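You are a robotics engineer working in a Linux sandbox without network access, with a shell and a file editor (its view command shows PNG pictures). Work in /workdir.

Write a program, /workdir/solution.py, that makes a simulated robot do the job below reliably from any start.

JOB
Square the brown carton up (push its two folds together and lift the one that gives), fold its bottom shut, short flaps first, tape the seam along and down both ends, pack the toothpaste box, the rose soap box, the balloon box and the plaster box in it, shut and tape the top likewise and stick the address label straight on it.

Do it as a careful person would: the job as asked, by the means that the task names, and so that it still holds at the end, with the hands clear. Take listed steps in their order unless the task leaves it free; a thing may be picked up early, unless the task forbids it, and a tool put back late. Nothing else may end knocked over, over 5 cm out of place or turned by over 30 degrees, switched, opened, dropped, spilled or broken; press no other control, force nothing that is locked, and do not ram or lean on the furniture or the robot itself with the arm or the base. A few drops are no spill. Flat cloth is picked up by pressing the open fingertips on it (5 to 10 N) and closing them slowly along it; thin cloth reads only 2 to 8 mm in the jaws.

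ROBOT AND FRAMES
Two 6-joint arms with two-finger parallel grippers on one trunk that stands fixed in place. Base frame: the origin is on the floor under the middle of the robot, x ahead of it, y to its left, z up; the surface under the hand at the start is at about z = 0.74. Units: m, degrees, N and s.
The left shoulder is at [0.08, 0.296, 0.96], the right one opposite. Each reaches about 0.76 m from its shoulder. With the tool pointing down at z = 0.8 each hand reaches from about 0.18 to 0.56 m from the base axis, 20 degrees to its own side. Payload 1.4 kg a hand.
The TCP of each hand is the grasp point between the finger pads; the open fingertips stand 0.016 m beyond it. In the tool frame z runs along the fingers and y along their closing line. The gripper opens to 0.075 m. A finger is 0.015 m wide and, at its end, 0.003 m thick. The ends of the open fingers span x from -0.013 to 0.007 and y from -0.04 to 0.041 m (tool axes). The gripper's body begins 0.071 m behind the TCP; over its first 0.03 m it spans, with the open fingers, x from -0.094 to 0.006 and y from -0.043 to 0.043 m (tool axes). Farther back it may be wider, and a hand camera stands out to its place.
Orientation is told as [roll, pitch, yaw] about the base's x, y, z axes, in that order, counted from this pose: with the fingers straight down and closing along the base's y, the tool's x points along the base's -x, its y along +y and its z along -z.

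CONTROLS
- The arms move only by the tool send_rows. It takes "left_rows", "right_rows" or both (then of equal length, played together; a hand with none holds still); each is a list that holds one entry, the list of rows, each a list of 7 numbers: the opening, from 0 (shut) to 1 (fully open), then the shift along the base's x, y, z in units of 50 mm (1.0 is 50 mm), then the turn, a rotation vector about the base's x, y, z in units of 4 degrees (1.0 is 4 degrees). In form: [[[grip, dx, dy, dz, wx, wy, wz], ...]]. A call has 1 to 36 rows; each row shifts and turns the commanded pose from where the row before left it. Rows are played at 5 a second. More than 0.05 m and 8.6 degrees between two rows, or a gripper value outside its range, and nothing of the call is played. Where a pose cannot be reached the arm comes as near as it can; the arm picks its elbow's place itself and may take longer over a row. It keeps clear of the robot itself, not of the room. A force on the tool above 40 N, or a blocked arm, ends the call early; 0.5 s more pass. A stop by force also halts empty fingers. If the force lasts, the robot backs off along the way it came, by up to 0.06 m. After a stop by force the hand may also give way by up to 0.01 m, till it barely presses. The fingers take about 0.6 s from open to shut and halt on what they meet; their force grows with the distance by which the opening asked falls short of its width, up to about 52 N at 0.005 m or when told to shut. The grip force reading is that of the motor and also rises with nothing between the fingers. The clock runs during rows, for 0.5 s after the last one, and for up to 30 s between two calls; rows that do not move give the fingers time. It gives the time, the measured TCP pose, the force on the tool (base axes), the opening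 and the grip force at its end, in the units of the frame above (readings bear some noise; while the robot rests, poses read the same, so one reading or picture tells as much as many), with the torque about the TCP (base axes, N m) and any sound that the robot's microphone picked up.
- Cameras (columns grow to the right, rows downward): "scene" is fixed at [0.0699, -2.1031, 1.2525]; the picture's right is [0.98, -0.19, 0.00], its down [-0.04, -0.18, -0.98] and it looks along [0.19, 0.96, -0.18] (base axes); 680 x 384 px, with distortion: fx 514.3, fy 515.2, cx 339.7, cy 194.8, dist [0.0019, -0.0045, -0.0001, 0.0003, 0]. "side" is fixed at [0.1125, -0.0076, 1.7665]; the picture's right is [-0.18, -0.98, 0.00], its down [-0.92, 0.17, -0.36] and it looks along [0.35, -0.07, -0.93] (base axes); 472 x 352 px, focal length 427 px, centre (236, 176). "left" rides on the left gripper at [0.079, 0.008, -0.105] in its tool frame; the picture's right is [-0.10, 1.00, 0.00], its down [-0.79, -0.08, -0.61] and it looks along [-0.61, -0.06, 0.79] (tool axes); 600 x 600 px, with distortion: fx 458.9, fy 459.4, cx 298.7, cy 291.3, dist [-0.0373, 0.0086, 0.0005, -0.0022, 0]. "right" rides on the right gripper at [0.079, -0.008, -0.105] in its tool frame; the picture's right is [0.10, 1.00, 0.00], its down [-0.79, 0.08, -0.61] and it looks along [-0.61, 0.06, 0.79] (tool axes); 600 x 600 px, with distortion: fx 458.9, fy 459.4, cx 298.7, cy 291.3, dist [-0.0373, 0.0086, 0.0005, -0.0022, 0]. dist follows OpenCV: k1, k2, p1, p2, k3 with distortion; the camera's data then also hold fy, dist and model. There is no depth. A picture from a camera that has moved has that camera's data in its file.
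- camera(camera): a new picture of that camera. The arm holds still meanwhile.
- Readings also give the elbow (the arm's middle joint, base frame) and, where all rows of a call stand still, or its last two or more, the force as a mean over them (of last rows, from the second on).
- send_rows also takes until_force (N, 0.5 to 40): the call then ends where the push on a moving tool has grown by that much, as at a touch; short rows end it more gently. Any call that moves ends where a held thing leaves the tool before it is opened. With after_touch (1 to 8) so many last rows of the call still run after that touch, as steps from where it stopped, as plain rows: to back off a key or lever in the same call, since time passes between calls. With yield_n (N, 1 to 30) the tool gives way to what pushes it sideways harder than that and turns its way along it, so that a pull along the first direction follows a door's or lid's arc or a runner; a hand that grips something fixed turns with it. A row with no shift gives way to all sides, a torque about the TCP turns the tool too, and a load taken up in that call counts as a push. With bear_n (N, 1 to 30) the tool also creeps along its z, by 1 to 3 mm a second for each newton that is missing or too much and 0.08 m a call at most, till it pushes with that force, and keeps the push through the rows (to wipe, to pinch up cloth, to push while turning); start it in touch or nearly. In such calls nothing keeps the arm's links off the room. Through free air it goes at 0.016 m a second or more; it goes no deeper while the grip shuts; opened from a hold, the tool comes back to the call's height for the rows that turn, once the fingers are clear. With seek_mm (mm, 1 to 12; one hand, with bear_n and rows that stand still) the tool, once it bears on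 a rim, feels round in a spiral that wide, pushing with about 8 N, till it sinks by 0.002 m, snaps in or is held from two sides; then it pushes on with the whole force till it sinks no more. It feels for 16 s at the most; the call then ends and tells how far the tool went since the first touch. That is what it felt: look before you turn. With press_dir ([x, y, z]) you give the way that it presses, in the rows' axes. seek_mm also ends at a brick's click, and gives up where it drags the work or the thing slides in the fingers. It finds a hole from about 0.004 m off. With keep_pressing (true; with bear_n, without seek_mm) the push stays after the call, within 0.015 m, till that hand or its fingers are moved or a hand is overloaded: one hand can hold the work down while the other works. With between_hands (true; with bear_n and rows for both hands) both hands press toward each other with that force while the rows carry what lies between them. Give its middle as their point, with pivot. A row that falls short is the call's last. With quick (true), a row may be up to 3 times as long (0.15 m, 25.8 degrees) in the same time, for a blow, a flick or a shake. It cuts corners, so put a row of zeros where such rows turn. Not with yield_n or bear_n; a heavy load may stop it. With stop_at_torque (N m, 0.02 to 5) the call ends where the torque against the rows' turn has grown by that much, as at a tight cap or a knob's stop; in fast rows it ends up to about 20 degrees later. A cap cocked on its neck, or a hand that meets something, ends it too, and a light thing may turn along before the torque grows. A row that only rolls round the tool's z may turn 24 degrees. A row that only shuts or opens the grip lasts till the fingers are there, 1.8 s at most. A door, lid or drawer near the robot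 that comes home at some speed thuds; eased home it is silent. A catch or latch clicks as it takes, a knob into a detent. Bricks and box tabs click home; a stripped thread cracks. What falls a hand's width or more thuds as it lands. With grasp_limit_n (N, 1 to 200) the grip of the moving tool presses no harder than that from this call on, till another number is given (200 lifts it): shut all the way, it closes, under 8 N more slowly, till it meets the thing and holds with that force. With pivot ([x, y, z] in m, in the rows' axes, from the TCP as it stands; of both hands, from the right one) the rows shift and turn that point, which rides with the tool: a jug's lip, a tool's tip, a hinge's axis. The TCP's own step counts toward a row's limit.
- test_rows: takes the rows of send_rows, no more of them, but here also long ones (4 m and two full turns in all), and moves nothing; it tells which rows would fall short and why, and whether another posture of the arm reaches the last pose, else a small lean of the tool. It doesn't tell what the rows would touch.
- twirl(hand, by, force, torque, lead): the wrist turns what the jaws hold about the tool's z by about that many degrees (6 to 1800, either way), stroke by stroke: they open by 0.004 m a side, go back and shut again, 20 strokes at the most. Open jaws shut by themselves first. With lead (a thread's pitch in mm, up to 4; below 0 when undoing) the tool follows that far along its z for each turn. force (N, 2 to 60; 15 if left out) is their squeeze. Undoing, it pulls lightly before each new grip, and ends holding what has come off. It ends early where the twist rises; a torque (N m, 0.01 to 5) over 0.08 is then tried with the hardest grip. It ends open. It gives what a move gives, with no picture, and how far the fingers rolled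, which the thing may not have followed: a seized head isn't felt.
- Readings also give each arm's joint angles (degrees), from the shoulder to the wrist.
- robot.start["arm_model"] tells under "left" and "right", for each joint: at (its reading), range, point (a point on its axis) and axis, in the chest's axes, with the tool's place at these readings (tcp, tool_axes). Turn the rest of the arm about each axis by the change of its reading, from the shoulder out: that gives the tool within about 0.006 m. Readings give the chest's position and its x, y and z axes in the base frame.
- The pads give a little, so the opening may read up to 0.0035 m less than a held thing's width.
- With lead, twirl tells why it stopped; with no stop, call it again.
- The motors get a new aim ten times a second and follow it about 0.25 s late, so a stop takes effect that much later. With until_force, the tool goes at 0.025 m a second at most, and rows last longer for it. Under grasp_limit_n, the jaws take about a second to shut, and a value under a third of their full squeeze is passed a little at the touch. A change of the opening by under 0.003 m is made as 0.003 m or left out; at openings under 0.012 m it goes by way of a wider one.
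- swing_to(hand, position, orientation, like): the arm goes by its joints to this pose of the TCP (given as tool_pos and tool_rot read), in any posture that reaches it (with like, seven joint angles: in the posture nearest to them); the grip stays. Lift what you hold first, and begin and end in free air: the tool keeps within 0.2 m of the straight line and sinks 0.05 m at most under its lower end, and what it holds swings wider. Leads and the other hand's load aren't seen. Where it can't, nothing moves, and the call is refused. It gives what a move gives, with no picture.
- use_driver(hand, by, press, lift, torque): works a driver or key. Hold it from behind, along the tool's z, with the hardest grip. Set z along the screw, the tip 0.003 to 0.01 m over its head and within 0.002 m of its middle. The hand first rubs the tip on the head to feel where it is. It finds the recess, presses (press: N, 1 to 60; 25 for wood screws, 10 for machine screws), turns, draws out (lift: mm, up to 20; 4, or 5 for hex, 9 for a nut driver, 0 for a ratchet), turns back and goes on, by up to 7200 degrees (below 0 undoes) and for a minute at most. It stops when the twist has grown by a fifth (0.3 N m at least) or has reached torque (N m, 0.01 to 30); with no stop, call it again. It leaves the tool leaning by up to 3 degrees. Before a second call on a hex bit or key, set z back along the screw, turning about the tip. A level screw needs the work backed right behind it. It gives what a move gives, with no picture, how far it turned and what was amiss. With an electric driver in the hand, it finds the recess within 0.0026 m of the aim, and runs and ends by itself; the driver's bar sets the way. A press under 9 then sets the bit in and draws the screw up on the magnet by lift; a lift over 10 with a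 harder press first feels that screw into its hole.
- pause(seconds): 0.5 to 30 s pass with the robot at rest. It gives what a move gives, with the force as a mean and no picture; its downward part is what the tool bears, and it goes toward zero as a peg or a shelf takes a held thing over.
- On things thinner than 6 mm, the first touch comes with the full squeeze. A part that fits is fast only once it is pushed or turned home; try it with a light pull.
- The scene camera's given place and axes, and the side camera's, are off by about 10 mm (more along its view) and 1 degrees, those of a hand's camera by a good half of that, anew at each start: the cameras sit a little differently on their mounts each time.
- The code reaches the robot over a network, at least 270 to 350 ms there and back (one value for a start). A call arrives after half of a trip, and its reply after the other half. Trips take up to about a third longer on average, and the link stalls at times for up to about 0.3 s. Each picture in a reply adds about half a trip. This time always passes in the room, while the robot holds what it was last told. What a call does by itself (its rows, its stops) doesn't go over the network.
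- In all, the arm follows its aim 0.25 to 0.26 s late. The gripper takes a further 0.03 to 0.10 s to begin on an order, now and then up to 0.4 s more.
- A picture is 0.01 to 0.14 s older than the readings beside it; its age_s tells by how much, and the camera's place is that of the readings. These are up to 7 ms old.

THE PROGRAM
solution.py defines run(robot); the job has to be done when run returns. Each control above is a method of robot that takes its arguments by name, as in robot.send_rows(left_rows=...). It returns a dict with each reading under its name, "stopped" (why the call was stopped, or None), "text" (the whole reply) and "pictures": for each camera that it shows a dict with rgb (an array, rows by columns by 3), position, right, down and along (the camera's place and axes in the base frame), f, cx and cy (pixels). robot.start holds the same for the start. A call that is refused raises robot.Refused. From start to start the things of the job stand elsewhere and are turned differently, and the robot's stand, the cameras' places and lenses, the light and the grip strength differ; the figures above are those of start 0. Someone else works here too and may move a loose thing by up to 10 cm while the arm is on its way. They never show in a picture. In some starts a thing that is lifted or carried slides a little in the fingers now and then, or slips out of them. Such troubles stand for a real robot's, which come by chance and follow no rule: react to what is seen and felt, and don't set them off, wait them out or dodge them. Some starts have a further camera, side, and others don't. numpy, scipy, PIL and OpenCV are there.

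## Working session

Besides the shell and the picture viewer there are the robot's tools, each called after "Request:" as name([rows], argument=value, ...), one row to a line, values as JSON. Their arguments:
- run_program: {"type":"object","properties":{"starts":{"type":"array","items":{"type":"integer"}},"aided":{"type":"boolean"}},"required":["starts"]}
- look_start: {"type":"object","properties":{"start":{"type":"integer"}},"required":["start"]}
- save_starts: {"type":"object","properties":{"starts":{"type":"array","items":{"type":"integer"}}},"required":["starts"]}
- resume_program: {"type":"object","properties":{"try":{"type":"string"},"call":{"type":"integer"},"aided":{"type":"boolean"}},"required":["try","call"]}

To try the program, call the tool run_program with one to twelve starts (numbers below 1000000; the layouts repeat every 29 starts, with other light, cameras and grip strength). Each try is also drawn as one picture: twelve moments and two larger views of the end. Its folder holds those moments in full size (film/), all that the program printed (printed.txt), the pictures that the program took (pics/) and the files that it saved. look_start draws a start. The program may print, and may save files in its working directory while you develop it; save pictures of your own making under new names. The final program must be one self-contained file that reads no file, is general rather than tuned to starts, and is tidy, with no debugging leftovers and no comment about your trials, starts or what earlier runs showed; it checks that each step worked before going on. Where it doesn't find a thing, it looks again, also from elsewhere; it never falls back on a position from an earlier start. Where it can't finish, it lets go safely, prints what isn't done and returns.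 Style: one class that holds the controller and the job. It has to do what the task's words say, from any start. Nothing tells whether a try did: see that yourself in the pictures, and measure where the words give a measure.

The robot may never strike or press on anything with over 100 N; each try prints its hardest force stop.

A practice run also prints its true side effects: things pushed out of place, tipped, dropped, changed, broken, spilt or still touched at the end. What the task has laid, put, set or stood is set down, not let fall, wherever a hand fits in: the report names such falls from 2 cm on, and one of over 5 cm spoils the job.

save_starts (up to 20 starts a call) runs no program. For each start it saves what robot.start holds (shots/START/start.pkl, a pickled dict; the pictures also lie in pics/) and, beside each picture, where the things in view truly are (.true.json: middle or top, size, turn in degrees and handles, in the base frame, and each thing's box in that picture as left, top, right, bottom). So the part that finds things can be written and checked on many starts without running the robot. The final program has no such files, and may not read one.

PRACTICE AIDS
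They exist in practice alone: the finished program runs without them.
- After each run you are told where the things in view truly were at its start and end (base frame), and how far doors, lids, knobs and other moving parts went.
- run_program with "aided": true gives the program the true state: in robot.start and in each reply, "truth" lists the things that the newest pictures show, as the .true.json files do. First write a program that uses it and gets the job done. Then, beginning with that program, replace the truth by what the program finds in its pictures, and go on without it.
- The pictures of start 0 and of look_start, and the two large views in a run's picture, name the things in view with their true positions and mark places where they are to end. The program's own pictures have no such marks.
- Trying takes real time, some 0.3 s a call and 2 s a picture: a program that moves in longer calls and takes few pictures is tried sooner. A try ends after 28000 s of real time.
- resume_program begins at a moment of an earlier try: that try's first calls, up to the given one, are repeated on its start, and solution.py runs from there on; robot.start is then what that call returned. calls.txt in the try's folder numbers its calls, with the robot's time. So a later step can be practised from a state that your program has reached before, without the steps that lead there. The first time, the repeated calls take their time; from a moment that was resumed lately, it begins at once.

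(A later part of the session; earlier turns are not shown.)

```bash
cd /workdir && cat src/p3.py src/p4.py
```

```text
    # ---------------------------------------------------------------- the things

    @property
    def carton(self):
        return self.forms['carton']

    def carton_frame(self, T=None, form=None):
        """The frame in the middle of the carton's walls."""
        T, form = self.places['carton'] if T is None else T, form or self.carton
        if form.lying:
            return T @ pose((0.0035 + 0.085 * cos(form.shear)) * Z) @ turn(Y, -90)
        return T @ pose((0.0525 if form.lower.any() else 0.136) * Z)

    def parts(self, name, T=None, form=None, whole=False):
        """The (colour, blocks) of a thing that stands on the table at T; parts of no useful colour only for the whole."""
        T, form = self.places[name] if T is None else T, self.forms[name] if form is None else form
        if name == 'carton':
            parts = [('brown', carton_blocks(self.carton_frame(T, form), form.shear, form.upper, form.lower))]
        elif name == 'label':
            parts = [('white', [block(T, LABEL, FEEDER_TOP * Z)]), ('black', [block(T, (0.118, 0.12, 0.074), (0.0265, 0, 0.037))])]
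        elif name == 'tape gun':
            T = T @ turn(X, form, 0.029 * Z) @ turn(Y, form / 40, ROLL)
            parts = [('orange', disc(T, 0.0533, 0.051, ROLL)), ('blue', [block(T, (0.128, 0.019, 0.03), HANDLE)]),
                     (None if form else 'blue', disc(T, 0.0367, 0.002, ROLL + 0.0245 * Z)),
                     (None, [block(T @ pose((0.112, -0.024, 0.029)) @ turn(Z, -38), (0.1, 0.036, 0.056))])]
        else:
            parts = [(BOXES[name][0], [block(T, form, form[2] / 2 * Z)])]
        return [(colour, np.array(blocks)) for colour, blocks in parts if colour or whole]

    def solid(self, name, T=None, form=None):
        return np.concatenate([blocks for _, blocks in self.parts(name, T, form, True)])

    def obstacles(self, *skipped):
        return np.concatenate([self.furniture] + [self.solid(name) for name in self.places if name not in skipped])

    # ---------------------------------------------------------------- seeing

    def snap(self, h):
        """A new picture from a hand's camera."""
        view = develop(self.robot.camera(camera=h)['pictures'][h])
        read = pose(self.reading[h + '_tool_pos'],
                    Rotation.from_euler('xyz', self.reading[h + '_tool_rot'], degrees=True).as_matrix() * (-1, 1, -1))
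        if h not in self.lens:
            self.lens[h] = SimpleNamespace(mount=inverse(read) @ view.camera, f=view.f, centre=view.centre, dist=view.dist)
        view.hand, view.tool = h, self.tool(h)
        view.angles = self.joints(h, view.tool) - self.offsets[h]
        view.camera = view.tool @ self.lens[h].mount @ self.mounts[h]
        balls = np.vstack([self.body(k, self.joints(k, self.tool(k)))[:-5 if k == h else None] for k in HANDS])
        arms = covered(view, np.array([block(pose(ball[:3], view.tool[:3, :3]), 3 * [2 * ball[3] + 0.008]) for ball in balls]))
        view.masks.update(robot=view.masks['dark'] & arms, black=view.masks['dark'] & ~arms)
        return view

    def search(self, views, name, form, places):
        """That of the places (x, y, yaw) at which the views show a thing best."""
        x, y, c, s, scores = places[:, :1], places[:, 1:2], cos(places[:, 2:]), sin(places[:, 2:]), []
        for colour, blocks in self.parts(name, pose(TABLE * Z), form):
            a, b, z = self.random.permutation(spots(blocks, 0.04, 0.8))[:60 if name == 'carton' else 24].T
            chunks = np.array_split(np.stack([x + c * a - s * b, y + s * a + c * b, z + 0 * x], -1), len(places) // 9000 + 1)
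            scores.append(sum(np.concatenate([evidence(view, colour, chunk).mean(1) for chunk in chunks]) for view in views))
        return places[np.argmax(np.min(scores, 0) + 0.3 * np.sum(scores, 0))]

    def guess(self, views, name, near=None, form=None):
        """The rough place of a thing: anywhere on the table, or near a place."""
        if near is None:
            table, yaws = self.table, {'carton': range(-60, 61, 15), 'label': range(-45, 46, 15), 'tape gun': range(0, 360, 20)}
            places = grid(np.arange(table.near, table.far, 0.02), np.arange(table.right, table.left, 0.02),
                          yaws.get(name, range(-90, 90, 30)))
        else:
            shifts = np.arange(-0.12, 0.121, 0.015)
            places = (*near[:2, 3], bearing(near[:, 0])) + grid(shifts, shifts, range(-30, 31, 10))
        shifts = np.arange(-0.016, 0.017, 0.004)
        places = self.search(views, name, form, places) + grid(shifts, shifts, range(-18, 19, 3))
        return on_table(*self.search(views, name, form, places))

    def calibrate(self, views, names, radii):
        """Fits the offsets of the joints, the mounts of arms and cameras and the places of things to the views."""
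        def unpack(x):
            arms, things = list(zip(HANDS, x[:34].reshape(2, 17))), zip(names, x[34:].reshape(-1, 3))
            return ({h: a[:6] for h, a in arms}, {h: pose(a[6:9], spun(a[9:12])) for h, a in arms},
                    {h: pose(a[12:15]) @ turn(X, a[15], SHOULDERS[h]) @ turn(Y, a[16], SHOULDERS[h]) for h, a in arms},
                    {name: self.places[name] @ pose((*t[:2], 0)) @ turn(Z, t[2]) for name, t in things})

        def model(x):
            offsets, mounts, bases, places = unpack(x)
            return ([bases[v.hand] @ self.nominal(v.hand, v.angles + offsets[v.hand])[0] @ self.lens[v.hand].mount @ mounts[v.hand]
                     for v in views], [(colour, places[name] @ blocks) for name in names for colour, blocks in shapes[name]])
        shapes = {name: self.parts(name, np.eye(4)) for name in names}
        x, doubt, agreeing = fit(views, model, 2 * ARM_ERRORS + len(names) * [0.05, 0.05, 15], radii, self.errors)
        for view, camera in zip(views, model(x)[0]):
            view.camera = camera
        self.errors, (self.offsets, self.mounts, self.bases, places) = x[:34], unpack(x)
        self.places.update(places)
        return doubt, agreeing

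    def likeness(self, views, name, T=None, form=None):
        """How well a thing explains the views: the share of the spots in and around its outline that are as they should be."""
        shape, colours = self.solid(name, T, form), [colour for colour, _ in self.parts(name, T, form)]
        others, right, wrong = swollen(self.obstacles(name)[2:], 0.01), 0, 0
        table = self.table
        top = np.array([block(on_table(table.near + 0.35, (table.left + table.right) / 2, 0), (0.7, table.left - table.right, 0.001))])
        for view in views:
            meets = lambda blocks, rays=RAYS: hidden(rays, inverse(view.camera) @ blocks)
            rays = RAYS[meets(swollen(shape, 0.04))]
            if len(rays):
                shows = lambda colour: sample(view.masks[colour], project(view, rays)[None])[0] > 0.5
                own, inside = np.any([shows(colour) for colour in colours], 0), meets(shape, rays)
                outside = meets(top, rays) & ~meets(np.concatenate([swollen(shape, 0.002), others]), rays)
                right += (own & inside).sum()
                wrong += (shows('green') & inside).sum() + (own & ~shows('white') & outside).sum()
        return (right + 3) / (right + wrong + 3)

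    def refine(self, views, name, T, form):
        """Fits a thing near T to the views. Returns the worth of the fit (zero unless it is sure), its place and its form."""
        def unpack(x):
            shaped = changed(form, shear=form.shear + x[3], upper=form.upper + x[4:]) if len(x) > 3 else form
            return T @ pose((*x[:2], 0)) @ turn(Z, x[2]), shaped
        cameras, spread = np.array([view.camera for view in views]), [0.02, 0.02, 10]
        if name == 'carton' and form.shear < 80:
            spread += [8] + 4 * [0.1 if form.upper.min() > 80 else 8]
        x, doubt, agreeing = fit(views, lambda x: (cameras, self.parts(name, *unpack(x))), spread, (24, 16, 10, 6, 4, 3))
        share = self.likeness(views, name, *unpack(x))
        self.note(name, unpack(x)[0], doubt, agreeing, share)
        sure = agreeing >= 15 and doubt[:2].max() < 0.002 and doubt[2] < 2.5 and share > (0.94 if name == 'carton' else 0.7)
        return agreeing * share ** 2 * sure, *unpack(x)

    def note(self, *a):
        pass

    def in_sight(self, h, q, points, others):
        """The share of the points that a hand's camera shows at joint angles q, past the balls of the arms."""
        lens = self.lens[h]
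        camera = self.chain(h, q)[0] @ lens.mount
        balls = moved(inverse(camera), np.vstack([self.bulk(h, q, 1 if not self.held[h] else None), others]))
        balls = balls[balls[:, 2] > 0.03]
        rays = apply(inverse(camera), points)
        along = np.clip(rays @ balls[:, :3].T / length(rays)[:, None] ** 2, 0, 1)
        free = (length(along[..., None] * rays[:, None] - balls[:, :3]) > 1.1 * balls[:, 3]).all(1)
        return (free & (np.abs(project(lens, rays) - lens.centre) < 0.95 * lens.centre).all(1)).mean()

    def look(self, h, points, earlier=(), slope=(35, 85), toward=(0, 360)):
        """Takes a hand to where it sees the points, from another side than the earlier views, and takes a picture."""
        middle, size = points.mean(0), length(points - points.mean(0)).max()
        points, now, others = self.random.permutation(points)[:40], self.joints(h, self.aim[h]), self.bulk(self.other(h))
        room, ranked = self.roominess(h, self.obstacles(), 1), []
        for _ in range(4000):
            around, down, roll, nod, far = self.random.uniform(*zip(toward, slope, (0, 360), (0, 22), (0.17 + size, 0.3 + 1.4 * size)))
            sight = cos(down) * level(around) - sin(down) * Z
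            T = aimed(middle - far * sight, sight, x=level(roll)) @ turn(X, -nod) @ inverse(self.lens[h].mount)
            if self.margin(h, T) > 6 and room(q := self.joints(h, T)).min() > 0.03:
                alike = max([0] + [sight @ unit(middle - view.camera[:3, 3]) - 0.6 for view in earlier])
                ranked.append((self.in_sight(h, q, points, others) - alike - 0.5 * far - 0.001 * length(q - now), T))
                if len(ranked) == 60:
                    break
        if ranked:
            self.travel(h, max(ranked, key=lambda entry: entry[0])[1], None if self.held[h] else 1)
        return self.snap(h)

    def find(self, name, *hands, least=1):
        """Looks for a thing, first where it was, then from other sides and all over the table."""
        views, last, lost = [], self.places.get(name), name in self.fallen
        least = max(least, 2 * lost)
        for attempt in range(8):
            h, unsure = hands[attempt % len(hands)], lost or attempt >= least
            if last is not None and attempt < least + 2:
                points = spots(swollen(self.solid(name), 0.07 * lost), 0.04, 1 + 0.5 * (attempt >= least))
                h = max(hands, key=lambda k: HANDS[k] * last[1, 3]) if abs(last[1, 3]) > 0.25 else h
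            else:
                x, y = self.random.uniform((0.35, 0.1), (0.55, 0.45)) * (1, HANDS[h])
                points = spots([block(on_table(x, y, 0), (0.3, 0.3, 0.01))], 0.06)
            views.append(self.look(h, points, views))
            anywhere = lost or last is None or attempt >= least + 2
            if len(views) >= least and self.spot(views[-3:], name, anywhere, self.other_forms(name) * unsure):
                self.fallen.discard(name)
                return self.places[name]
        raise RuntimeError(f'the {name} is not to be seen')

    def spot(self, views, name, anywhere=False, other_forms=()):
        """Whether the views show a thing surely, near its last place or anywhere; notes where and in what form."""
        if name in BOXES and 'tape gun' in self.places:
            views = [without(view, self.solid('tape gun')) for view in views]
        found = []
        for form in (self.forms[name], *other_forms):
            found.append((0,) if anywhere else self.refine(views, name, self.places[name], form))
            if not found[-1][0] or name in BOXES:
                T = self.guess(views, name, None if anywhere else self.places[name], form)
                found += [self.refine(views, name, T @ turn(Z, a), form) for a in range(0, 180 if name in BOXES else 1, 45)]
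            if name == 'carton' and found[-1][0]:
                break
        best = max(found, key=lambda entry: entry[0])
        if best[0]:
            _, T, self.forms[name] = best
            self.places[name] = T @ turn(Z, 180 * (name in BOXES and T[:, 0] @ self.places.get(name, T)[:, 0] < 0))
        return best[0] > 0

    def other_forms(self, name):
        """What else may have become of a thing."""
        form = self.forms[name]
        if name == 'carton' and not form.lower.any() and form.upper.max() < 25:
            return [changed(form, lying=lying, shear=shear, upper=np.zeros(4))
                    for lying, shear in ((True, 0), (False, 0), (True, 87.7), (True, 25), (True, 45), (True, 65))]
        if name == 'carton':
            return [changed(form, upper=np.array([far, short, near, short], float))
                    for short in (85, 60, 0) for far, near in ((53, 53), (25, 53), (0, 0), (25, 0), (90, 90))]
        if name not in self.fallen:
            return []
        return [size for size in itertools.permutations(form) if size[0] > size[1] and size != form] if name in BOXES else [180 - form]

    def still_there(self, views, name, distance=0.012):
        """Whether the views agree with the place where a thing was last found."""
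        share, expected, form = self.likeness(views, name), self.places[name], self.forms[name]
        agreeing, T, _ = self.refine(views, name, expected, form)
        self.note('confirm', name, share, agreeing, step(expected, T))
        return close_to(expected, T, distance, 6) if agreeing else share > (0.9 if name == 'carton' else 0.7)

    def confirm(self, name, *hands):
        """Makes sure, from where the hands stand, that a thing has not been moved since it was found."""
        if not self.still_there([self.snap(h) for h in hands], name):
            raise RuntimeError(f'the {name} has been moved')

    def gauge(self, h, view, shape):
        """Finds how a thing with these (colour, blocks) sits in a hand. Returns whether the view shows that."""
        held, tool = self.held[h], self.tool(h)
        seated = lambda x: pose(x[:3], spun(x[3:])) @ held.pose
        x, doubt, agreeing = fit([view], lambda x: (view.camera[None], [(colour, tool @ seated(x) @ blocks) for colour, blocks in shape]),
                                 (0.008, 0.003, 0.006, 1.5, 5, 1.5), (40, 20, 10, 5, 3))
        self.note('gauge', x, doubt, agreeing)
        if agreeing >= 15:
            held.pose = seated(x)
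        return agreeing >= 15

    def chart(self, views):
        """Finds the table's edges and what stands along its back."""
        xs, ys = np.arange(0.12, 1.0, 0.01), np.arange(-0.9, 0.9, 0.01)
< truncated lines 235-261 >
        self.chart(views)
        self.places.update({name: self.guess(views, name) for name in ('tape gun', 'label')})
        self.calibrate(views, list(self.places), (20, 12, 8))
        names = ['tape gun', 'label', *BOXES]
        for name in names:
            if not self.spot(views, name, anywhere=True):
                self.places.pop(name, None)
        doubt, agreeing = self.calibrate(views, list(self.places), (6, 4, 3))
        self.note('calibration', doubt, agreeing)
        if agreeing < 300:
            raise RuntimeError('the flat carton is not to be seen')
        self.furniture += self.chart(views)
        for h in HANDS:
            self.rebase(h)
        for name in names:
            if name not in self.places:
                self.find(name, *sorted(HANDS, reverse=name in ('tape gun', 'plaster box')), least=2)
        self.views = views


    # ---------------------------------------------------------------- taking and putting

    def grips(self, name, hands=('right', 'left'), tilts=(0,)):
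        """The ways (hand, its pose in the thing's frame, opening) to take a box across its width or the gun by its handle."""
        form = self.forms[name]
        if name in BOXES:
            tip, width = max(0.007, form[2] - 0.019) * Z, form[1] + 0.022
            holds = grid(sorted(range(-30, 46, 5), key=abs), (0, -0.018, 0.018), (0, 180))
        else:
            tip, width = (-0.052, HANDLE[1] * cos(form), 0.006), 0.049
            holds = ((30, 0, 180), (0, 0, 0), (45, 0, 180), (15, 0, 0), (-15, 0, 0))
        return [(h, pose(tip + abs(tilt) / 2500 * Z) @ turn(Z, way) @ turn(X, tilt, 0.015 * Z) @ pose(off * X) @ turn(Y, lean)
                 @ tip_at((0, 0, 0), -Z, x=X), min(1.0, width / JAW + abs(tilt) / 80))
                for tilt in tilts for lean, off, way in holds for h in hands]

    def pick_ease(self, name, grip, T=None):
        """How well a thing can be taken with a grip, where it is or at T; a grip that has failed there counts for less."""
        h, H, opening = grip
        T = (self.places[name] if T is None else T) @ H
        failures = sum(close_to(T, other, 0.012, 18) for other in self.misses)
        return min(0.012, self.ease(h, [T, raised(T, 0.05)], self.obstacles(name), opening)) - 0.006 * failures

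    def take(self, name, plan, squeeze=None):
        """Grips a thing in the way that plan() gives and lifts it. Returns the hand."""
        width, force, weight = (self.forms[name][1], 9, 0.5) if name in BOXES else (0.022, 200, 4.7)
        for _ in range(6):
            h, H, opening = plan()
            expected = self.places[name]
            self.bring(**{h: (raised(expected @ H, 0.06), opening)})
            view = self.snap(h)
            if not (name in BOXES and self.spot([view], name) or self.still_there([view], name)):
                self.find(name, h, self.other(h))
            elif close_to(expected, self.places[name], 0.012, 8):
                T, balls = self.places[name] @ H, balls_at(spots(self.solid(name, np.eye(4)), 0.03, 0.9), 0.004)
                self.go(h, raised(T, 0.04))
                if self.feel(h, T, 10) < 0.008 and self.grip(h, width, squeeze or force):
                    seat = inverse(self.tool(h)) @ self.places.pop(name)
                    self.held[h] = SimpleNamespace(name=name, pose=turn(X, -wrap(bearing(seat[1:3, 1]), 180)) @ seat,
                                                   width=self.width(h), weight=weight, balls=balls, origin=T @ inverse(H))
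                    self.go(h, raised(T, 0.06), speed=0.015)
                    self.check_hold(h)
                    return h
                self.misses.append(T)
                self.set_jaws(h, opening)
                self.go(h, raised(T, 0.06))
        raise RuntimeError(f'the {name} cannot be gripped')

    def holds(self, h):
        return self.held[h] is not None and self.width(h) > 0.6 * self.held[h].width

    def check_hold(self, h):
        if not self.holds(h):
            raise RuntimeError(f'the {self.held[h].name} has slipped out')

    def put(self, h, T, above=0.06, into=None):
        """Sets what a hand holds down at T, coming straight from above, and lets go of it."""
        held = self.held[h]
        goal = T @ inverse(held.pose)
        self.bring(**{h: (raised(goal, above), 0)})
        self.check_hold(h)
        if into:
            self.confirm(into, h)
        way = [raised(goal, z) for z in np.linspace(above, 0.02, 5)]
        self.go(h, way[1:], speed=0.015)
        trim = pose(step(self.tool(h), raised(goal, 0.02))[0] * (0.7, 0.7, 1))
        self.feel(h, trim @ raised(goal, -0.002), 5)
        self.places[held.name], self.held[h] = T, None
        self.set_jaws(h, min(1.0, (held.width + 0.011) / JAW))
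        self.go(h, way[::-1], speed=0.02)

    def stow(self, name, wanted, reserved=NOWHERE):
        """Sets a thing down outside the reserved room, where it is easily taken again with one of the wanted grips."""
        chosen = SimpleNamespace()

        def plan():
            start, picks = self.places[name], []
            for h in HANDS:
                rated = [(min(0.008, self.pick_ease(name, grip)), grip) for grip in self.grips(name, [h], (0, -20, 20))]
                picks += [pick for pick in sorted(rated, key=lambda entry: -entry[0])[:4] if pick[0] > -0.02]
            places = grid(np.arange(0.25, 0.7, 0.025), np.arange(-0.625, 0.65, 0.025), range(0, 360, 30))
            places = sorted(((0.3 * min(room, 0.03) - 0.006 * length(T[:3, 3] - start[:3, 3]), T) for room, T in
                             self.free_places(name, places, reserved, self.obstacles(name)) if room > 0.008), key=lambda e: -e[0])
            reaches = lambda T, grips: any(self.margin(h, T @ H) > 3 for h, H, _ in grips)
            places = (entry for entry in places if reaches(entry[1], wanted) and reaches(entry[1], (grip for _, grip in picks)))
            rated = []
            for worth, T in itertools.islice(places, 300):
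                worth += max(self.pick_ease(name, grip, T) for grip in wanted)
                rated += [(worth + 2 * ease + self.pick_ease(name, grip, T), grip, T) for ease, grip in picks]
            if not rated:
                raise RuntimeError(f'there is no way to set the {name} aside')
            _, grip, chosen.place = max(rated, key=lambda entry: entry[0])
            return grip
        self.put(self.take(name, plan), chosen.place)

    def carry_gun(self, goal):
        """Brings the gun to a place unless it lies there, by way of another one where no grip suits both ends."""
        name, stowed = 'tape gun', False
        ease = lambda grip: min(0.008, self.pick_ease(name, grip), self.pick_ease(name, grip, goal))
        plan = lambda: max(self.grips(name), key=ease)
        for tries in range(6):
            start = self.find(name, 'right', 'left')
            if self.forms[name]:
                self.turn_gun_over()
            elif close_to(start, goal, 0.02 + 0.003 * tries, 10 + tries):
                return
            elif stowed or ease(plan()) > -0.004:
                self.put(self.take(name, plan), goal)
            else:
                self.stow(name, sorted(self.grips(name), key=lambda grip: -self.pick_ease(name, grip, goal))[:2])
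                stowed = True
        raise RuntimeError('the tape gun cannot be put in its place')

    def turn_gun_over(self):
        """Lifts the gun by its handle's end, so lightly that it swings in the fingers, and lays it down on its other side."""
        name, end, nose = 'tape gun', HANDLE - 0.047 * X, np.array([0.155, 0, 0.01])
        hand = lambda way, lean=0: turn(Y, lean) @ turn(Z, way) @ DOWN
        grips = [(h, pose((end[0], -end[1], 0.02)) @ hand(way, lean), 0.65) for lean in (0, 20, -20) for way in (0, 180) for h in HANDS]
        start = self.places[name]
        h = self.take(name, lambda: max(grips, key=lambda grip: min(0.005, self.pick_ease(name, grip))), 16)
        held, upright = self.held[h], aimed(self.aim[h][:3, 3], -Z, x=self.aim[h][:3, 0])
        toward = unit((SHOULDERS[h] + 0.33 * X - upright[:3, 3]) * (1, 1, 0))
        self.go(h, [pose(0.13 * Z + 0.02 * toward) @ upright, pose(0.28 * Z + 0.08 * toward) @ upright], speed=0.015)
        self.set_jaws(h, 0, grasp_limit_n=200)
        self.check_hold(h)
        way = 180 * (start[:3, 0] @ upright[:3, 0] < 0)
        held.pose = inverse(hand(way)) @ turn(Y, 102) @ pose(-end)
        held.balls = balls_at(spots(self.solid(name, np.eye(4), 0), 0.03, 0.9), 0.02)
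        arc = [pose(apply(turn(Y, a, nose), end)) @ hand(way, max(0, a - 45) - 25 * (a > 45)) for a in (68, 55, 40, 25, 12, 0)]
        blocks = self.obstacles()
        places = grid(np.arange(0.3, 0.66, 0.04), HANDS[h] * np.arange(0, 0.61, 0.04), range(0, 360, 20))
        places = [place for place in places if self.margin(h, *(on_table(*place) @ np.array(arc[::5]))) > 5]
        rated = [(min(room, 0.03, self.ease(h, T @ np.array(arc), blocks, 0.6)), T) for room, T in self.free_places(name, places, NOWHERE, blocks)]
        if not rated:
            raise RuntimeError('there is no room to turn the tape gun over')
        held.origin = place = max(rated, key=lambda entry: entry[0])[1]
        self.travel(h, raised(place @ arc[0], 0.06))
        self.feel(h, raised(place @ arc[0], -0.02), 4)
        self.set_jaws(h, 0, grasp_limit_n=12)
        self.note('at', 'on its nose', 'gun')
        self.go(h, [place @ H for H in arc[1:]], speed=0.012)
        self.places[name], self.forms[name], self.held[h] = place, 0, None
        self.set_jaws(h, 0.65)
        self.go(h, raised(self.aim[h], 0.08))
        self.fallen.add(name)

    # ---------------------------------------------------------------- making room

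    def choose_places(self):
        """Chooses where the carton is to lie for squaring, and where to stand for each later step."""
        near, fixed = self.table.near, self.obstacles('carton', 'tape gun', *BOXES)
        self.gun_home, self.bench = self.places['tape gun'], on_table(max(0.455, near + 0.105), -0.11, -2)
        self.taping = on_table(self.bench[0, 3] + 0.005, -0.12, 5)
        self.packing = on_table(max(0.4, near + 0.075), -0.03, 0)

        def for_squaring(T):
            hands = self.squaring_hands(T)
            return min(0.02, clearance(balls_at(spots(self.solid('carton', T), 0.05), 0), fixed),
                       *(self.ease(h, poses, fixed, 0) for h, poses in hands.items())) - 0.05 * abs(T[0, 3] - 0.45) - 0.02 * abs(T[1, 3] + 0.05)
        self.squaring = max((on_table(x, y, 0) for x, y in grid(max(0.41, near + 0.09) + np.arange(0, 0.05, 0.02),
                                                                np.arange(-0.15, 0, 0.02))), key=for_squaring)
        self.landing = max((self.packing @ on_table(*place) @ pose(-TABLE * Z) for place in
                            grid((0, 0.02, 0.04), (0, -0.03, -0.06), (0, 5, 10, 15, 20))),
                           key=lambda T: min(0.015, *(self.ease(h, poses, fixed, 1) for h, poses in self.landing_hands(T).items()))
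                           - 0.0001 * bearing(T[:, 0]) - 0.02 * length(T[:3, 3] - self.packing[:3, 3]))
        shut = SimpleNamespace(lying=False, shear=0, upper=np.full(4, 90), lower=np.full(4, 90))
        gun = np.vstack([balls_at(spots(self.solid('tape gun'), 0.03), 0),
                         self.body('right', self.reachable('right', self.gun_home @ self.grips('tape gun')[0][1]), 0.65)])
        self.finishing = max((pose((x, y, 0)) @ self.taping for y, x in grid((0, 0.04, 0.08, 0.12), (0, -0.03))),
                             key=lambda T: min(0.035, clearance(gun, self.parts('carton', T, shut)[0][1])))

    def reserved(self):
        """Balls that fill the room which the carton and the hands will need close to the table."""
        flat = [blend(self.places['carton'], self.squaring, k) for k in (0, 0.5, 1)]
        floors = [block(T, (0.27, 0.41, 0.002)) for T in flat] + [block(self.squaring, (0.27, 0.26, 0.002), -0.05 * Y)]
        floors += [block(T, (0.2, 0.27, 0.002)) for T in (self.bench, self.taping, self.packing, self.landing, self.finishing)]
        arms = [self.body(h, self.reachable(h, T), 0.9 * (k == 1 and h == 'left'))
                for k, hands in enumerate((self.squaring_hands(self.squaring), self.landing_hands(self.landing)))
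                for h, poses in hands.items() for T in poses]
        balls = np.vstack([balls_at(spots(floors, 0.03) + 0.01 * Z, 0), *arms])
        return balls[balls[:, 2] - balls[:, 3] < TABLE + 0.09]

    def support(self, points):
        """How far the points stay from the table's edges."""
        table = self.table
        return min((points[:, 0] - table.near).min(), (points[:, 1] - table.right).min(), (table.left - points[:, 1]).min())

    def free_places(self, name, places, balls, blocks):
        """The places for a thing, with the room that it has there, best first."""
        shape = self.solid(name, np.eye(4), None if name in BOXES else 0)
        points = spots(shape, 0.04)
        feet = points[points[:, 0] > -0.01] if name == 'tape gun' else 0.8 * points
        for T in (on_table(*place) for place in places):
            room = self.support(apply(T, feet)) + 0.005
            if room > 0 and (room := min(room, clearance(balls, T @ shape))) > 0:
                yield min(room, clearance(balls_at(apply(T, points), 0), blocks)), T

    def choose_parking(self):
        """Chooses a place for the gun that is out of the way, and where it can be taken both for carrying and for taping."""
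        fixed, grips = self.obstacles('carton', 'tape gun', *BOXES), [H for _, H, _ in self.grips('tape gun', ['right'])[:2]]
        places = [place for place in grid(np.arange(0.3, 0.66, 0.02), np.arange(-0.62, -0.3, 0.02), range(40, 111, 10))
                  if self.margin('right', *(raised(on_table(*place) @ H, z) for H in grips for z in (0, 0.05))) > 3]
        rated = [(min(room, 0.03, 1.5 * self.ease('right', [T @ H for H in grips], fixed, 0.65)), T)
                 for room, T in self.free_places('tape gun', places, self.reserved(), fixed)]
        if not rated:
            raise RuntimeError('there is no room to lay the tape gun aside')
        self.parking = max(rated, key=lambda entry: entry[0])[1]

    def make_room(self):
        """Moves the gun and any box that is in the way of the work aside."""
        if self.parking is None:
            self.choose_places()
            self.choose_parking()
        hands = [self.body(h, self.reachable(h, self.parking @ H), opening) for h, H, opening in self.grips('tape gun', ['right'])[:2]]
        reserved = np.vstack([self.reserved(), *hands, balls_at(spots(self.solid('tape gun', self.parking, 0), 0.03), 0.005)])
        for name in BOXES:
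            if clearance(reserved, self.solid(name)) < 0.01:
                self.stow(name, self.grips(name, ['right' if SEATS[name][1] > 0 else 'left'])[:2], reserved)
        self.carry_gun(self.parking)
```

```bash
cd /workdir && cat src/p8.py src/dev.py src/run.py dev/f1.py dev/f2.py rs.py; ls dev/g*.py
```

```text
    # ---------------------------------------------------------------- the label

    def stick_label(self):
        """The left hand peels the label off its feeder and lays it beside the seam, and the right hand dabs it down."""
        self.shift(self.finishing, 0.02, 10)
        self.find('label', 'left', 'right')
        spot, blocks = self.carton_frame() @ pose((-0.038, 0, TOP)), self.obstacles('label')
        nip = lambda H, back=0.0: self.places['label'] @ pose((-0.047 - back, 0, FEEDER_TOP)) @ H
        lay = lambda H, droop, z=0.0: spot @ pose((0, 0.104 * cos(droop) - 0.057, 0.104 * sin(droop) + z)) @ turn(Z, -90) @ H
        dab = lambda y, z, push=0, x=0.0: self.pushing('right', spot, tip_at((x, y, z), sin(25) * Y - cos(25) * Z, x=-Y), -push * Z)
        H = max((turn(Y, tilt) @ turn(Z, swing) @ tip_at((0, 0, 0), X, x=side * Y)
                 for swing, tilt, side in grid((0, 15, -15, 30, -30), (30, 35, 25, 40), (1, -1))),
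                key=lambda H: min(0.006, self.ease('left', [nip(H), nip(H, 0.04), lay(H, 42), lay(H, 6, 0.006)], blocks, 0.3)))
        self.bring(left=(raised(nip(H, 0.05), 0.04), 0.35))
        self.confirm('label', 'left')
        self.move([nip(H, 0.04), nip(H, 0.015)], speed=0.01)
        self.move(pose(0.7 * step(self.tool('left'), nip(H, 0.015))[0]) @ nip(H), speed=0.006)
        self.set_jaws('left', 0, grasp_limit_n=15)
        self.move(raised(nip(H), 0.06), speed=0.008)
        self.move(raised(nip(H), 0.14), speed=0.015)
        hanging = inverse(H) @ turn(Y, 42) @ pose(0.047 * X)
        self.held['left'] = SimpleNamespace(name='label', pose=hanging, width=-1, weight=0,
                                            balls=balls_at(spots([block(np.eye(4), LABEL)], 0.03), 0.015))
        self.bring(left=(lay(H, 42, 0.05), 0))
        view = self.look('right', spots([block(lay(H, 42, 0.05) @ hanging, LABEL)], 0.03))
        self.held['left'] = None
        if evidence(view, 'white', spots([block(self.tool('left') @ hanging, LABEL)], 0.015, 0.7)[None]).mean() < 0.3:
            raise RuntimeError('the label is not in the fingers')
        self.travel('right', dab(-0.14, 0.1), 0)
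        self.move([lay(H, droop) for droop in (42, 30, 20, 10, 6)], speed=0.008)
        self.move(right=dab(-0.045, 0.03))
        self.move(right=[dab(-0.045, 0), dab(-0.045, 0, 5)], speed=0.008)
        self.set_jaws('left', 0.16)
        self.move(pose(spot[:3, :3] @ (0, 0.04, 0.005)) @ lay(H, 6), speed=0.006)
        self.move(pose(spot[:3, :3] @ (0, 0.07, 0.06)) @ lay(H, 6))
        self.retire('left')
        self.labelled = True
        dabs = [dab(-0.045, 0), dab(-0.045, 0.015)]
        for x, y in ((0, 0), (0.02, 0.042), (-0.02, 0.042)):
            dabs += [dab(y, z, push, x) for z, push in ((0.015, 0), (0, 0), (0, 6), (0, 0), (0.015, 0))]
        self.move(right=dabs + [dab(0.042, 0.08)], speed=0.01)
        view = self.look('right', spots([block(spot @ turn(Z, 90), LABEL)], 0.03), slope=(60, 90))
        x, _, agreeing = fit([view], lambda x: (view.camera[None], [('white', np.array(
            [block(spot @ pose((*x[:2], 0)) @ turn(Z, 90 + x[2]), LABEL)]))]), (0.02, 0.02, 10), (40, 20, 10, 5, 3))
        self.note('stuck', x, agreeing)
        if agreeing < 20 or abs(x[2]) > 10:
            print('The label does not lie straight on the carton.')

    # ---------------------------------------------------------------- the job

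    def back_off(self, h):
        """Takes a hand a little away from whatever it touches, as far as the other arm leaves room."""
        now, others = self.tool(h), self.bulk(self.other(h))
        room = lambda T: gap(self.bulk(h, self.reachable(h, T)), others)
        ways = [raised(now @ pose(-back * Z), up) for back, up in ((0.02, 0.05), (0, 0.035), (0.03, 0), (0, 0))]
        self.go(h, [now, next(T for T in ways if room(T) >= min(0.05, room(now) - 0.001))], speed=0.015)
        self.rebase(h)

    def recover(self):
        """Backs both hands off, sets down what they still hold and looks for what has fallen."""
        self.wait(1)
        for h, held in self.held.items():
            if held and not self.holds(h):
                T = self.tool(h) @ held.pose
                self.places[held.name], self.held[h] = on_table(*T[:2, 3], bearing(T[:, 0])), None
                self.fallen.add(held.name)
        for h in HANDS:
            if not self.held[h] and self.width(h) > 0.001:
                self.set_jaws(h, min(1.0, self.width(h) / JAW + 0.2))
            self.succeeds(f'back the {h} hand off', lambda: self.back_off(h))
        self.retire(*(h for h in HANDS if not self.held[h]))
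        for h, held in self.held.items():
            if held:
                self.put(h, held.origin)
                self.retire(h)
        for name in list(self.fallen):
            self.find(name, *HANDS)

    def succeeds(self, what, action):
        try:
            action()
        except (RuntimeError, self.robot.Refused) as trouble:
            print(f'Trying to {what}: {trouble}.')
            return False
        return True

    def attempt(self, what, action):
        """Whether an action succeeds in a few tries."""
        for _ in range(4):
            if self.succeeds(what, action):
                return True
            for _ in range(3):
                if self.succeeds('get the hands clear', self.recover):
                    break
        return False

    def steps(self):
        return [('find the things', self.survey), ('make room', self.make_room),
                ('square the carton up', self.square_up), ('stand it on end', self.stand_up),
                ('fold the bottom shut', self.fold_flaps), ('tape the bottom', self.tape_seam),
                ('turn the carton over', self.turn_over),
                *((f'pack the {name}', lambda name=name: self.pack(name)) for name in BOXES),
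                ('fold the top shut', self.fold_flaps), ('tape the top', self.tape_seam),
                ('stick the label on', self.stick_label), ('put the tape gun back', lambda: self.carry_gun(self.gun_home)),
                ('take the hands away', lambda: self.retire(*HANDS))]

    def work(self):
        steps = self.steps()
        while steps and self.attempt(*steps[0]):
            steps.pop(0)
        print('Not done: ' + ', '.join(what for what, _ in steps) + '.' if steps else 'The job is done.')


import re, pickle, time, traceback, sys
RESUME=''
np.set_printoptions(suppress=True,linewidth=170,precision=1)
def mm(v): return np.round(np.array(v)*1000).astype(int)
TN={'carton':'brown carton right wall','label':'address label','tape gun':'blue tape gun'}
class Tap:
    Refused=None
    def __init__(s,robot): s.r=robot; s.start=robot.start; s.Refused=robot.Refused; s.n=0; s.truth={}; s.fresh=[]; s.note(robot.start,'start',{})
    def note(s,rep,name,kw):
        if rep.get('truth') is not None and rep.get('pictures'):
            for t in rep['truth']: s.truth[t['name']]=t
            s.fresh=[t['name'] for t in rep['truth']]
        r=dict(rep); r['pictures']={k:{a:b for a,b in p.items() if a!='rgb'} for k,p in (rep.get('pictures') or {}).items()}
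        with open('replies.pkl','ab') as f: pickle.dump((s.n,name,kw,r),f)
    def __getattr__(s,name):
        def call(**kw):
            rep=getattr(s.r,name)(**kw); s.n+=1; s.note(rep,name,kw)
            if name=='send_rows':
                if rep['stopped'] and 'as much as was asked' not in rep['stopped']: print(f"   STOP #{s.n}",rep['stopped'][:120])
                for l in rep['text'].split('\n'):
                    if l and not re.match(r"(heard|stops so|clock|left_|right_|chest|left joints|right joints|stopped)",l): print(f"   >> #{s.n}",l[:160])
            return rep
        return call
class Dev(Packer):
    verbose=False
    def __init__(s,robot):
        super().__init__(robot if 'plain' in vars(type(robot)) else Tap(robot)); s.stage=0
        if RESUME and robot.start['clock']>1:
            st,n,truth=pickle.loads(bytes.fromhex(RESUME)); s.__dict__.update(st); s.robot.n=n; s.robot.truth=truth
    def save(s):
        with open('state.pkl','ab') as f: pickle.dump(({k:v for k,v in s.__dict__.items() if k not in ('robot','reading','views')},s.robot.n,s.robot.truth),f)
    def play(s,paths,**kw):
        for h,P in paths.items():
            m,T=min(((s.margin(h,T),T) for T,_ in P),key=lambda a:a[0])
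            if m<-4: print(f"   !! #{s.robot.n} reach {h} {m:.0f}",mm(T[:3,3]),np.round(s.joints(h,T)).astype(int))
        ok=super().play(paths,**kw); s.save(); return ok
    def true_place(s,name):
        T=s.robot.truth
        if name=='carton':
            for pair,k in ((('left wall','right wall'),90),(('front top flap','back top flap'),0),(('front bottom flap','back bottom flap'),0)):
                P=[T['brown carton '+w] for w in pair if 'brown carton '+w in s.robot.fresh]
                if len(P)==2 and (k or abs(P[0]['now']-P[1]['now'])<2):
                    a,b=[np.array(t['centre']) for t in P]; return on_table(*((a+b)/2)[:2],wrap(bearing(a-b)-k,180))
            return None
        t=T.get(TN.get(name,name))
        if t and t['name'] in s.robot.fresh: return on_table(*t['centre'][:2],t['yaw']+90*(name=='label'))
    def err(s,name,T=None):
        T=s.places[name] if T is None else T; P=s.true_place(name)
        return '?' if P is None else f"{mm(T[:2,3]-P[:2,3])}{wrap(bearing(T[:,0])-bearing(P[:,0]),180):.1f}"
    def gun_true(s):
        if 'blue tape gun' not in s.robot.fresh: return None
        P=s.tool('right')@s.held['right'].pose; t=s.robot.truth['blue tape gun']; v=np.array(t['handles'][0])-t['centre']
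        def res(w):
            R=Rotation.from_rotvec(w).as_matrix()@P[:3,:3]; x=R[:,0]
            return np.r_[(R@[-.0934,-.0175,0]-v)/.0006,(np.degrees(np.arccos(R[2,2]))-t.get('tilt',0))/.3,wrap(bearing(x)-t['yaw'])/(.3/max(np.hypot(*x[:2]),.02)),w*3]
        w=least_squares(res,np.zeros(3)).x; return pose(t['centre'],Rotation.from_rotvec(w).as_matrix()@P[:3,:3])@pose(-.029*Z)
    def true_roller(s):
        if not s.robot.truth: return ''
        s.peek(); G=s.gun_true(); P=s.true_place('carton'); P=s.lastP=getattr(s,'lastP',None) if P is None else P
        if G is None or P is None: return '?'
        return f"{mm(apply(inverse(s.carton_frame(P)),apply(G,ROLLER))-TOP*Z)} C{s.err('carton')}"
    def note(s,name,*a):
        if not s.verbose: return
        n=f'#{s.robot.n}'
        if name=='calibration': print('  cal',a[1],[s.offsets[h] for h in HANDS])
        elif name=='roll': print('  ',n,'roll',mm(a[0][:2]),'miss',mm(a[1]),np.round(s.force('right')).astype(int),*re.findall('heard: (.*)',s.reading['text']),'true',s.true_roller())
        elif name=='gauge': print('  ',n,'gauge',mm(a[0][:3]),a[0][3:],'sd',a[1][:3]*1000,a[1][3:],a[2])
        elif name=='confirm': print('  ',n,'confirm',a[0],'%.2f'%a[1],a[2],mm(a[3][0][:2]),'%.1f'%a[3][1][2])
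        elif name=='drag': print('  ',n,'drag',*[mm(v[:2]) for v in a[0].values()])
        elif name=='cross': print('  ',n,'cross',a[0][0],np.array(a[0][1])*(1000,1,1,1),mm(a[1]))
        elif name=='tape': print('  ',n,'tape',a[0],np.round(a[1]*100).astype(int))
        elif name=='stuck': print('  ',n,'label',mm(a[0][:2]),a[0][2],a[1])
        elif name=='at': print('  ',n,a[0],s.at('left'),s.at('right'),(s.peek(),s.brief(*a[1:]))[1] if s.robot.truth and a[1:] else '')
        elif s.stage: print('  ',n,name,mm(a[0][:2,3]),'%.0f'%bearing(a[0][:,0]),'err',s.err(name,a[0]),'sd %.1f %.1f n %d ev %.2f'%(a[1][:2].max()*1000,a[1][2],a[2],a[3])) if name not in BOXES else 0
    def see_carton(s):
        T=super().see_carton()
        if s.verbose: print('     form %.0f'%s.carton.shear,np.round(s.carton.upper).astype(int),s.brief('flap','right wall') if s.robot.truth else '')
        return T
    def recover(s):
        e=sys.last_trouble
        if e: print('    ','<'.join(f'{f.name}:{f.lineno}' for f in traceback.extract_tb(e.__traceback__)[:0:-1][:5]),f'#{s.robot.n}')
        s.peek('side','scene'); super().recover()
    def drive(s,last=99,tries=True):
        out=sys.stdout; sys.stdout=open('log.txt','w',buffering=1); s.verbose=True; steps=s.steps(); end='done'
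        def guarded(act):
            try: act()
            except Exception as e:
                sys.last_trouble=e
                if not tries: raise ValueError(str(e))
                raise
        try:
            while s.stage<min(len(steps),last+1):
                what,act=steps[s.stage]; s.save(); print(f"== {s.stage} {what} #{s.robot.n} t{s.reading['clock']:.0f}")
                if not s.attempt(what,lambda: guarded(act)): end='gave up: '+what; break
                if s.stage==0: print('  ',mm(list(vars(s.table).values())),*[n[:4] for n in s.places])
                s.stage+=1
            s.save()
        except Exception: end=f'crash in {what} #{s.robot.n}'; traceback.print_exc(file=sys.stdout); s.peek('side','scene')
        print(end); sys.stdout=out; print(end)
    def brief(s,*keys):
        o=[]
        for n in sorted(s.robot.fresh):
            t=s.robot.truth[n]
            if any(k in n for k in keys):
                m=''.join(w[0] for w in n.split()[2:]) if 'carton' in n else n.split()[-2]
                o.append(f"{m}:{t['now']:.0f}" if 'now' in t else f"{m or 'C'}:{mm(t.get('centre',t.get('top')))}y{t.get('yaw'):.0f}t{t.get('tilt')}")
        return ' '.join(o)
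    def peek(s,*cs):
        for c in cs or ('side',):
            if c in s.robot.start['pictures'] or s.robot.start['clock']>1: s.robot.camera(camera=c)
    def at(s,h): return f"{h[0]} tip{mm(s.fingertip(h))} F{np.round(s.force(h)).astype(int)} w{s.width(h)*1000:.0f}"


def run(robot):
    Packer(robot).work()
def run(robot): Dev(robot).drive()
def run(robot): Dev(robot).drive(tries=False)
#!/usr/bin/env python3
# ./rs.py TRY CALL : after mk.sh, embeds the Dev state of that moment in solution.py
import sys,pickle
tr,call=sys.argv[1],int(sys.argv[2]); best=None
with open(f'/workdir/runs/{tr}/state.pkl','rb') as f:
    try:
        while True:
            st=pickle.load(f)
            if st[1]<=call: best=st
    except EOFError: pass
best=(best[0],call,best[2]); best[0].pop('stage',None) if len(sys.argv)>3 else None
if len(sys.argv)>3: best[0]['stage']=int(sys.argv[3])
s=open('/workdir/solution.py').read().replace("RESUME=''","RESUME='%s'"%pickle.dumps(best).hex()); open('/workdir/solution.py','w').write(s); print('stage',best[0]['stage'])
dev/g.py
```

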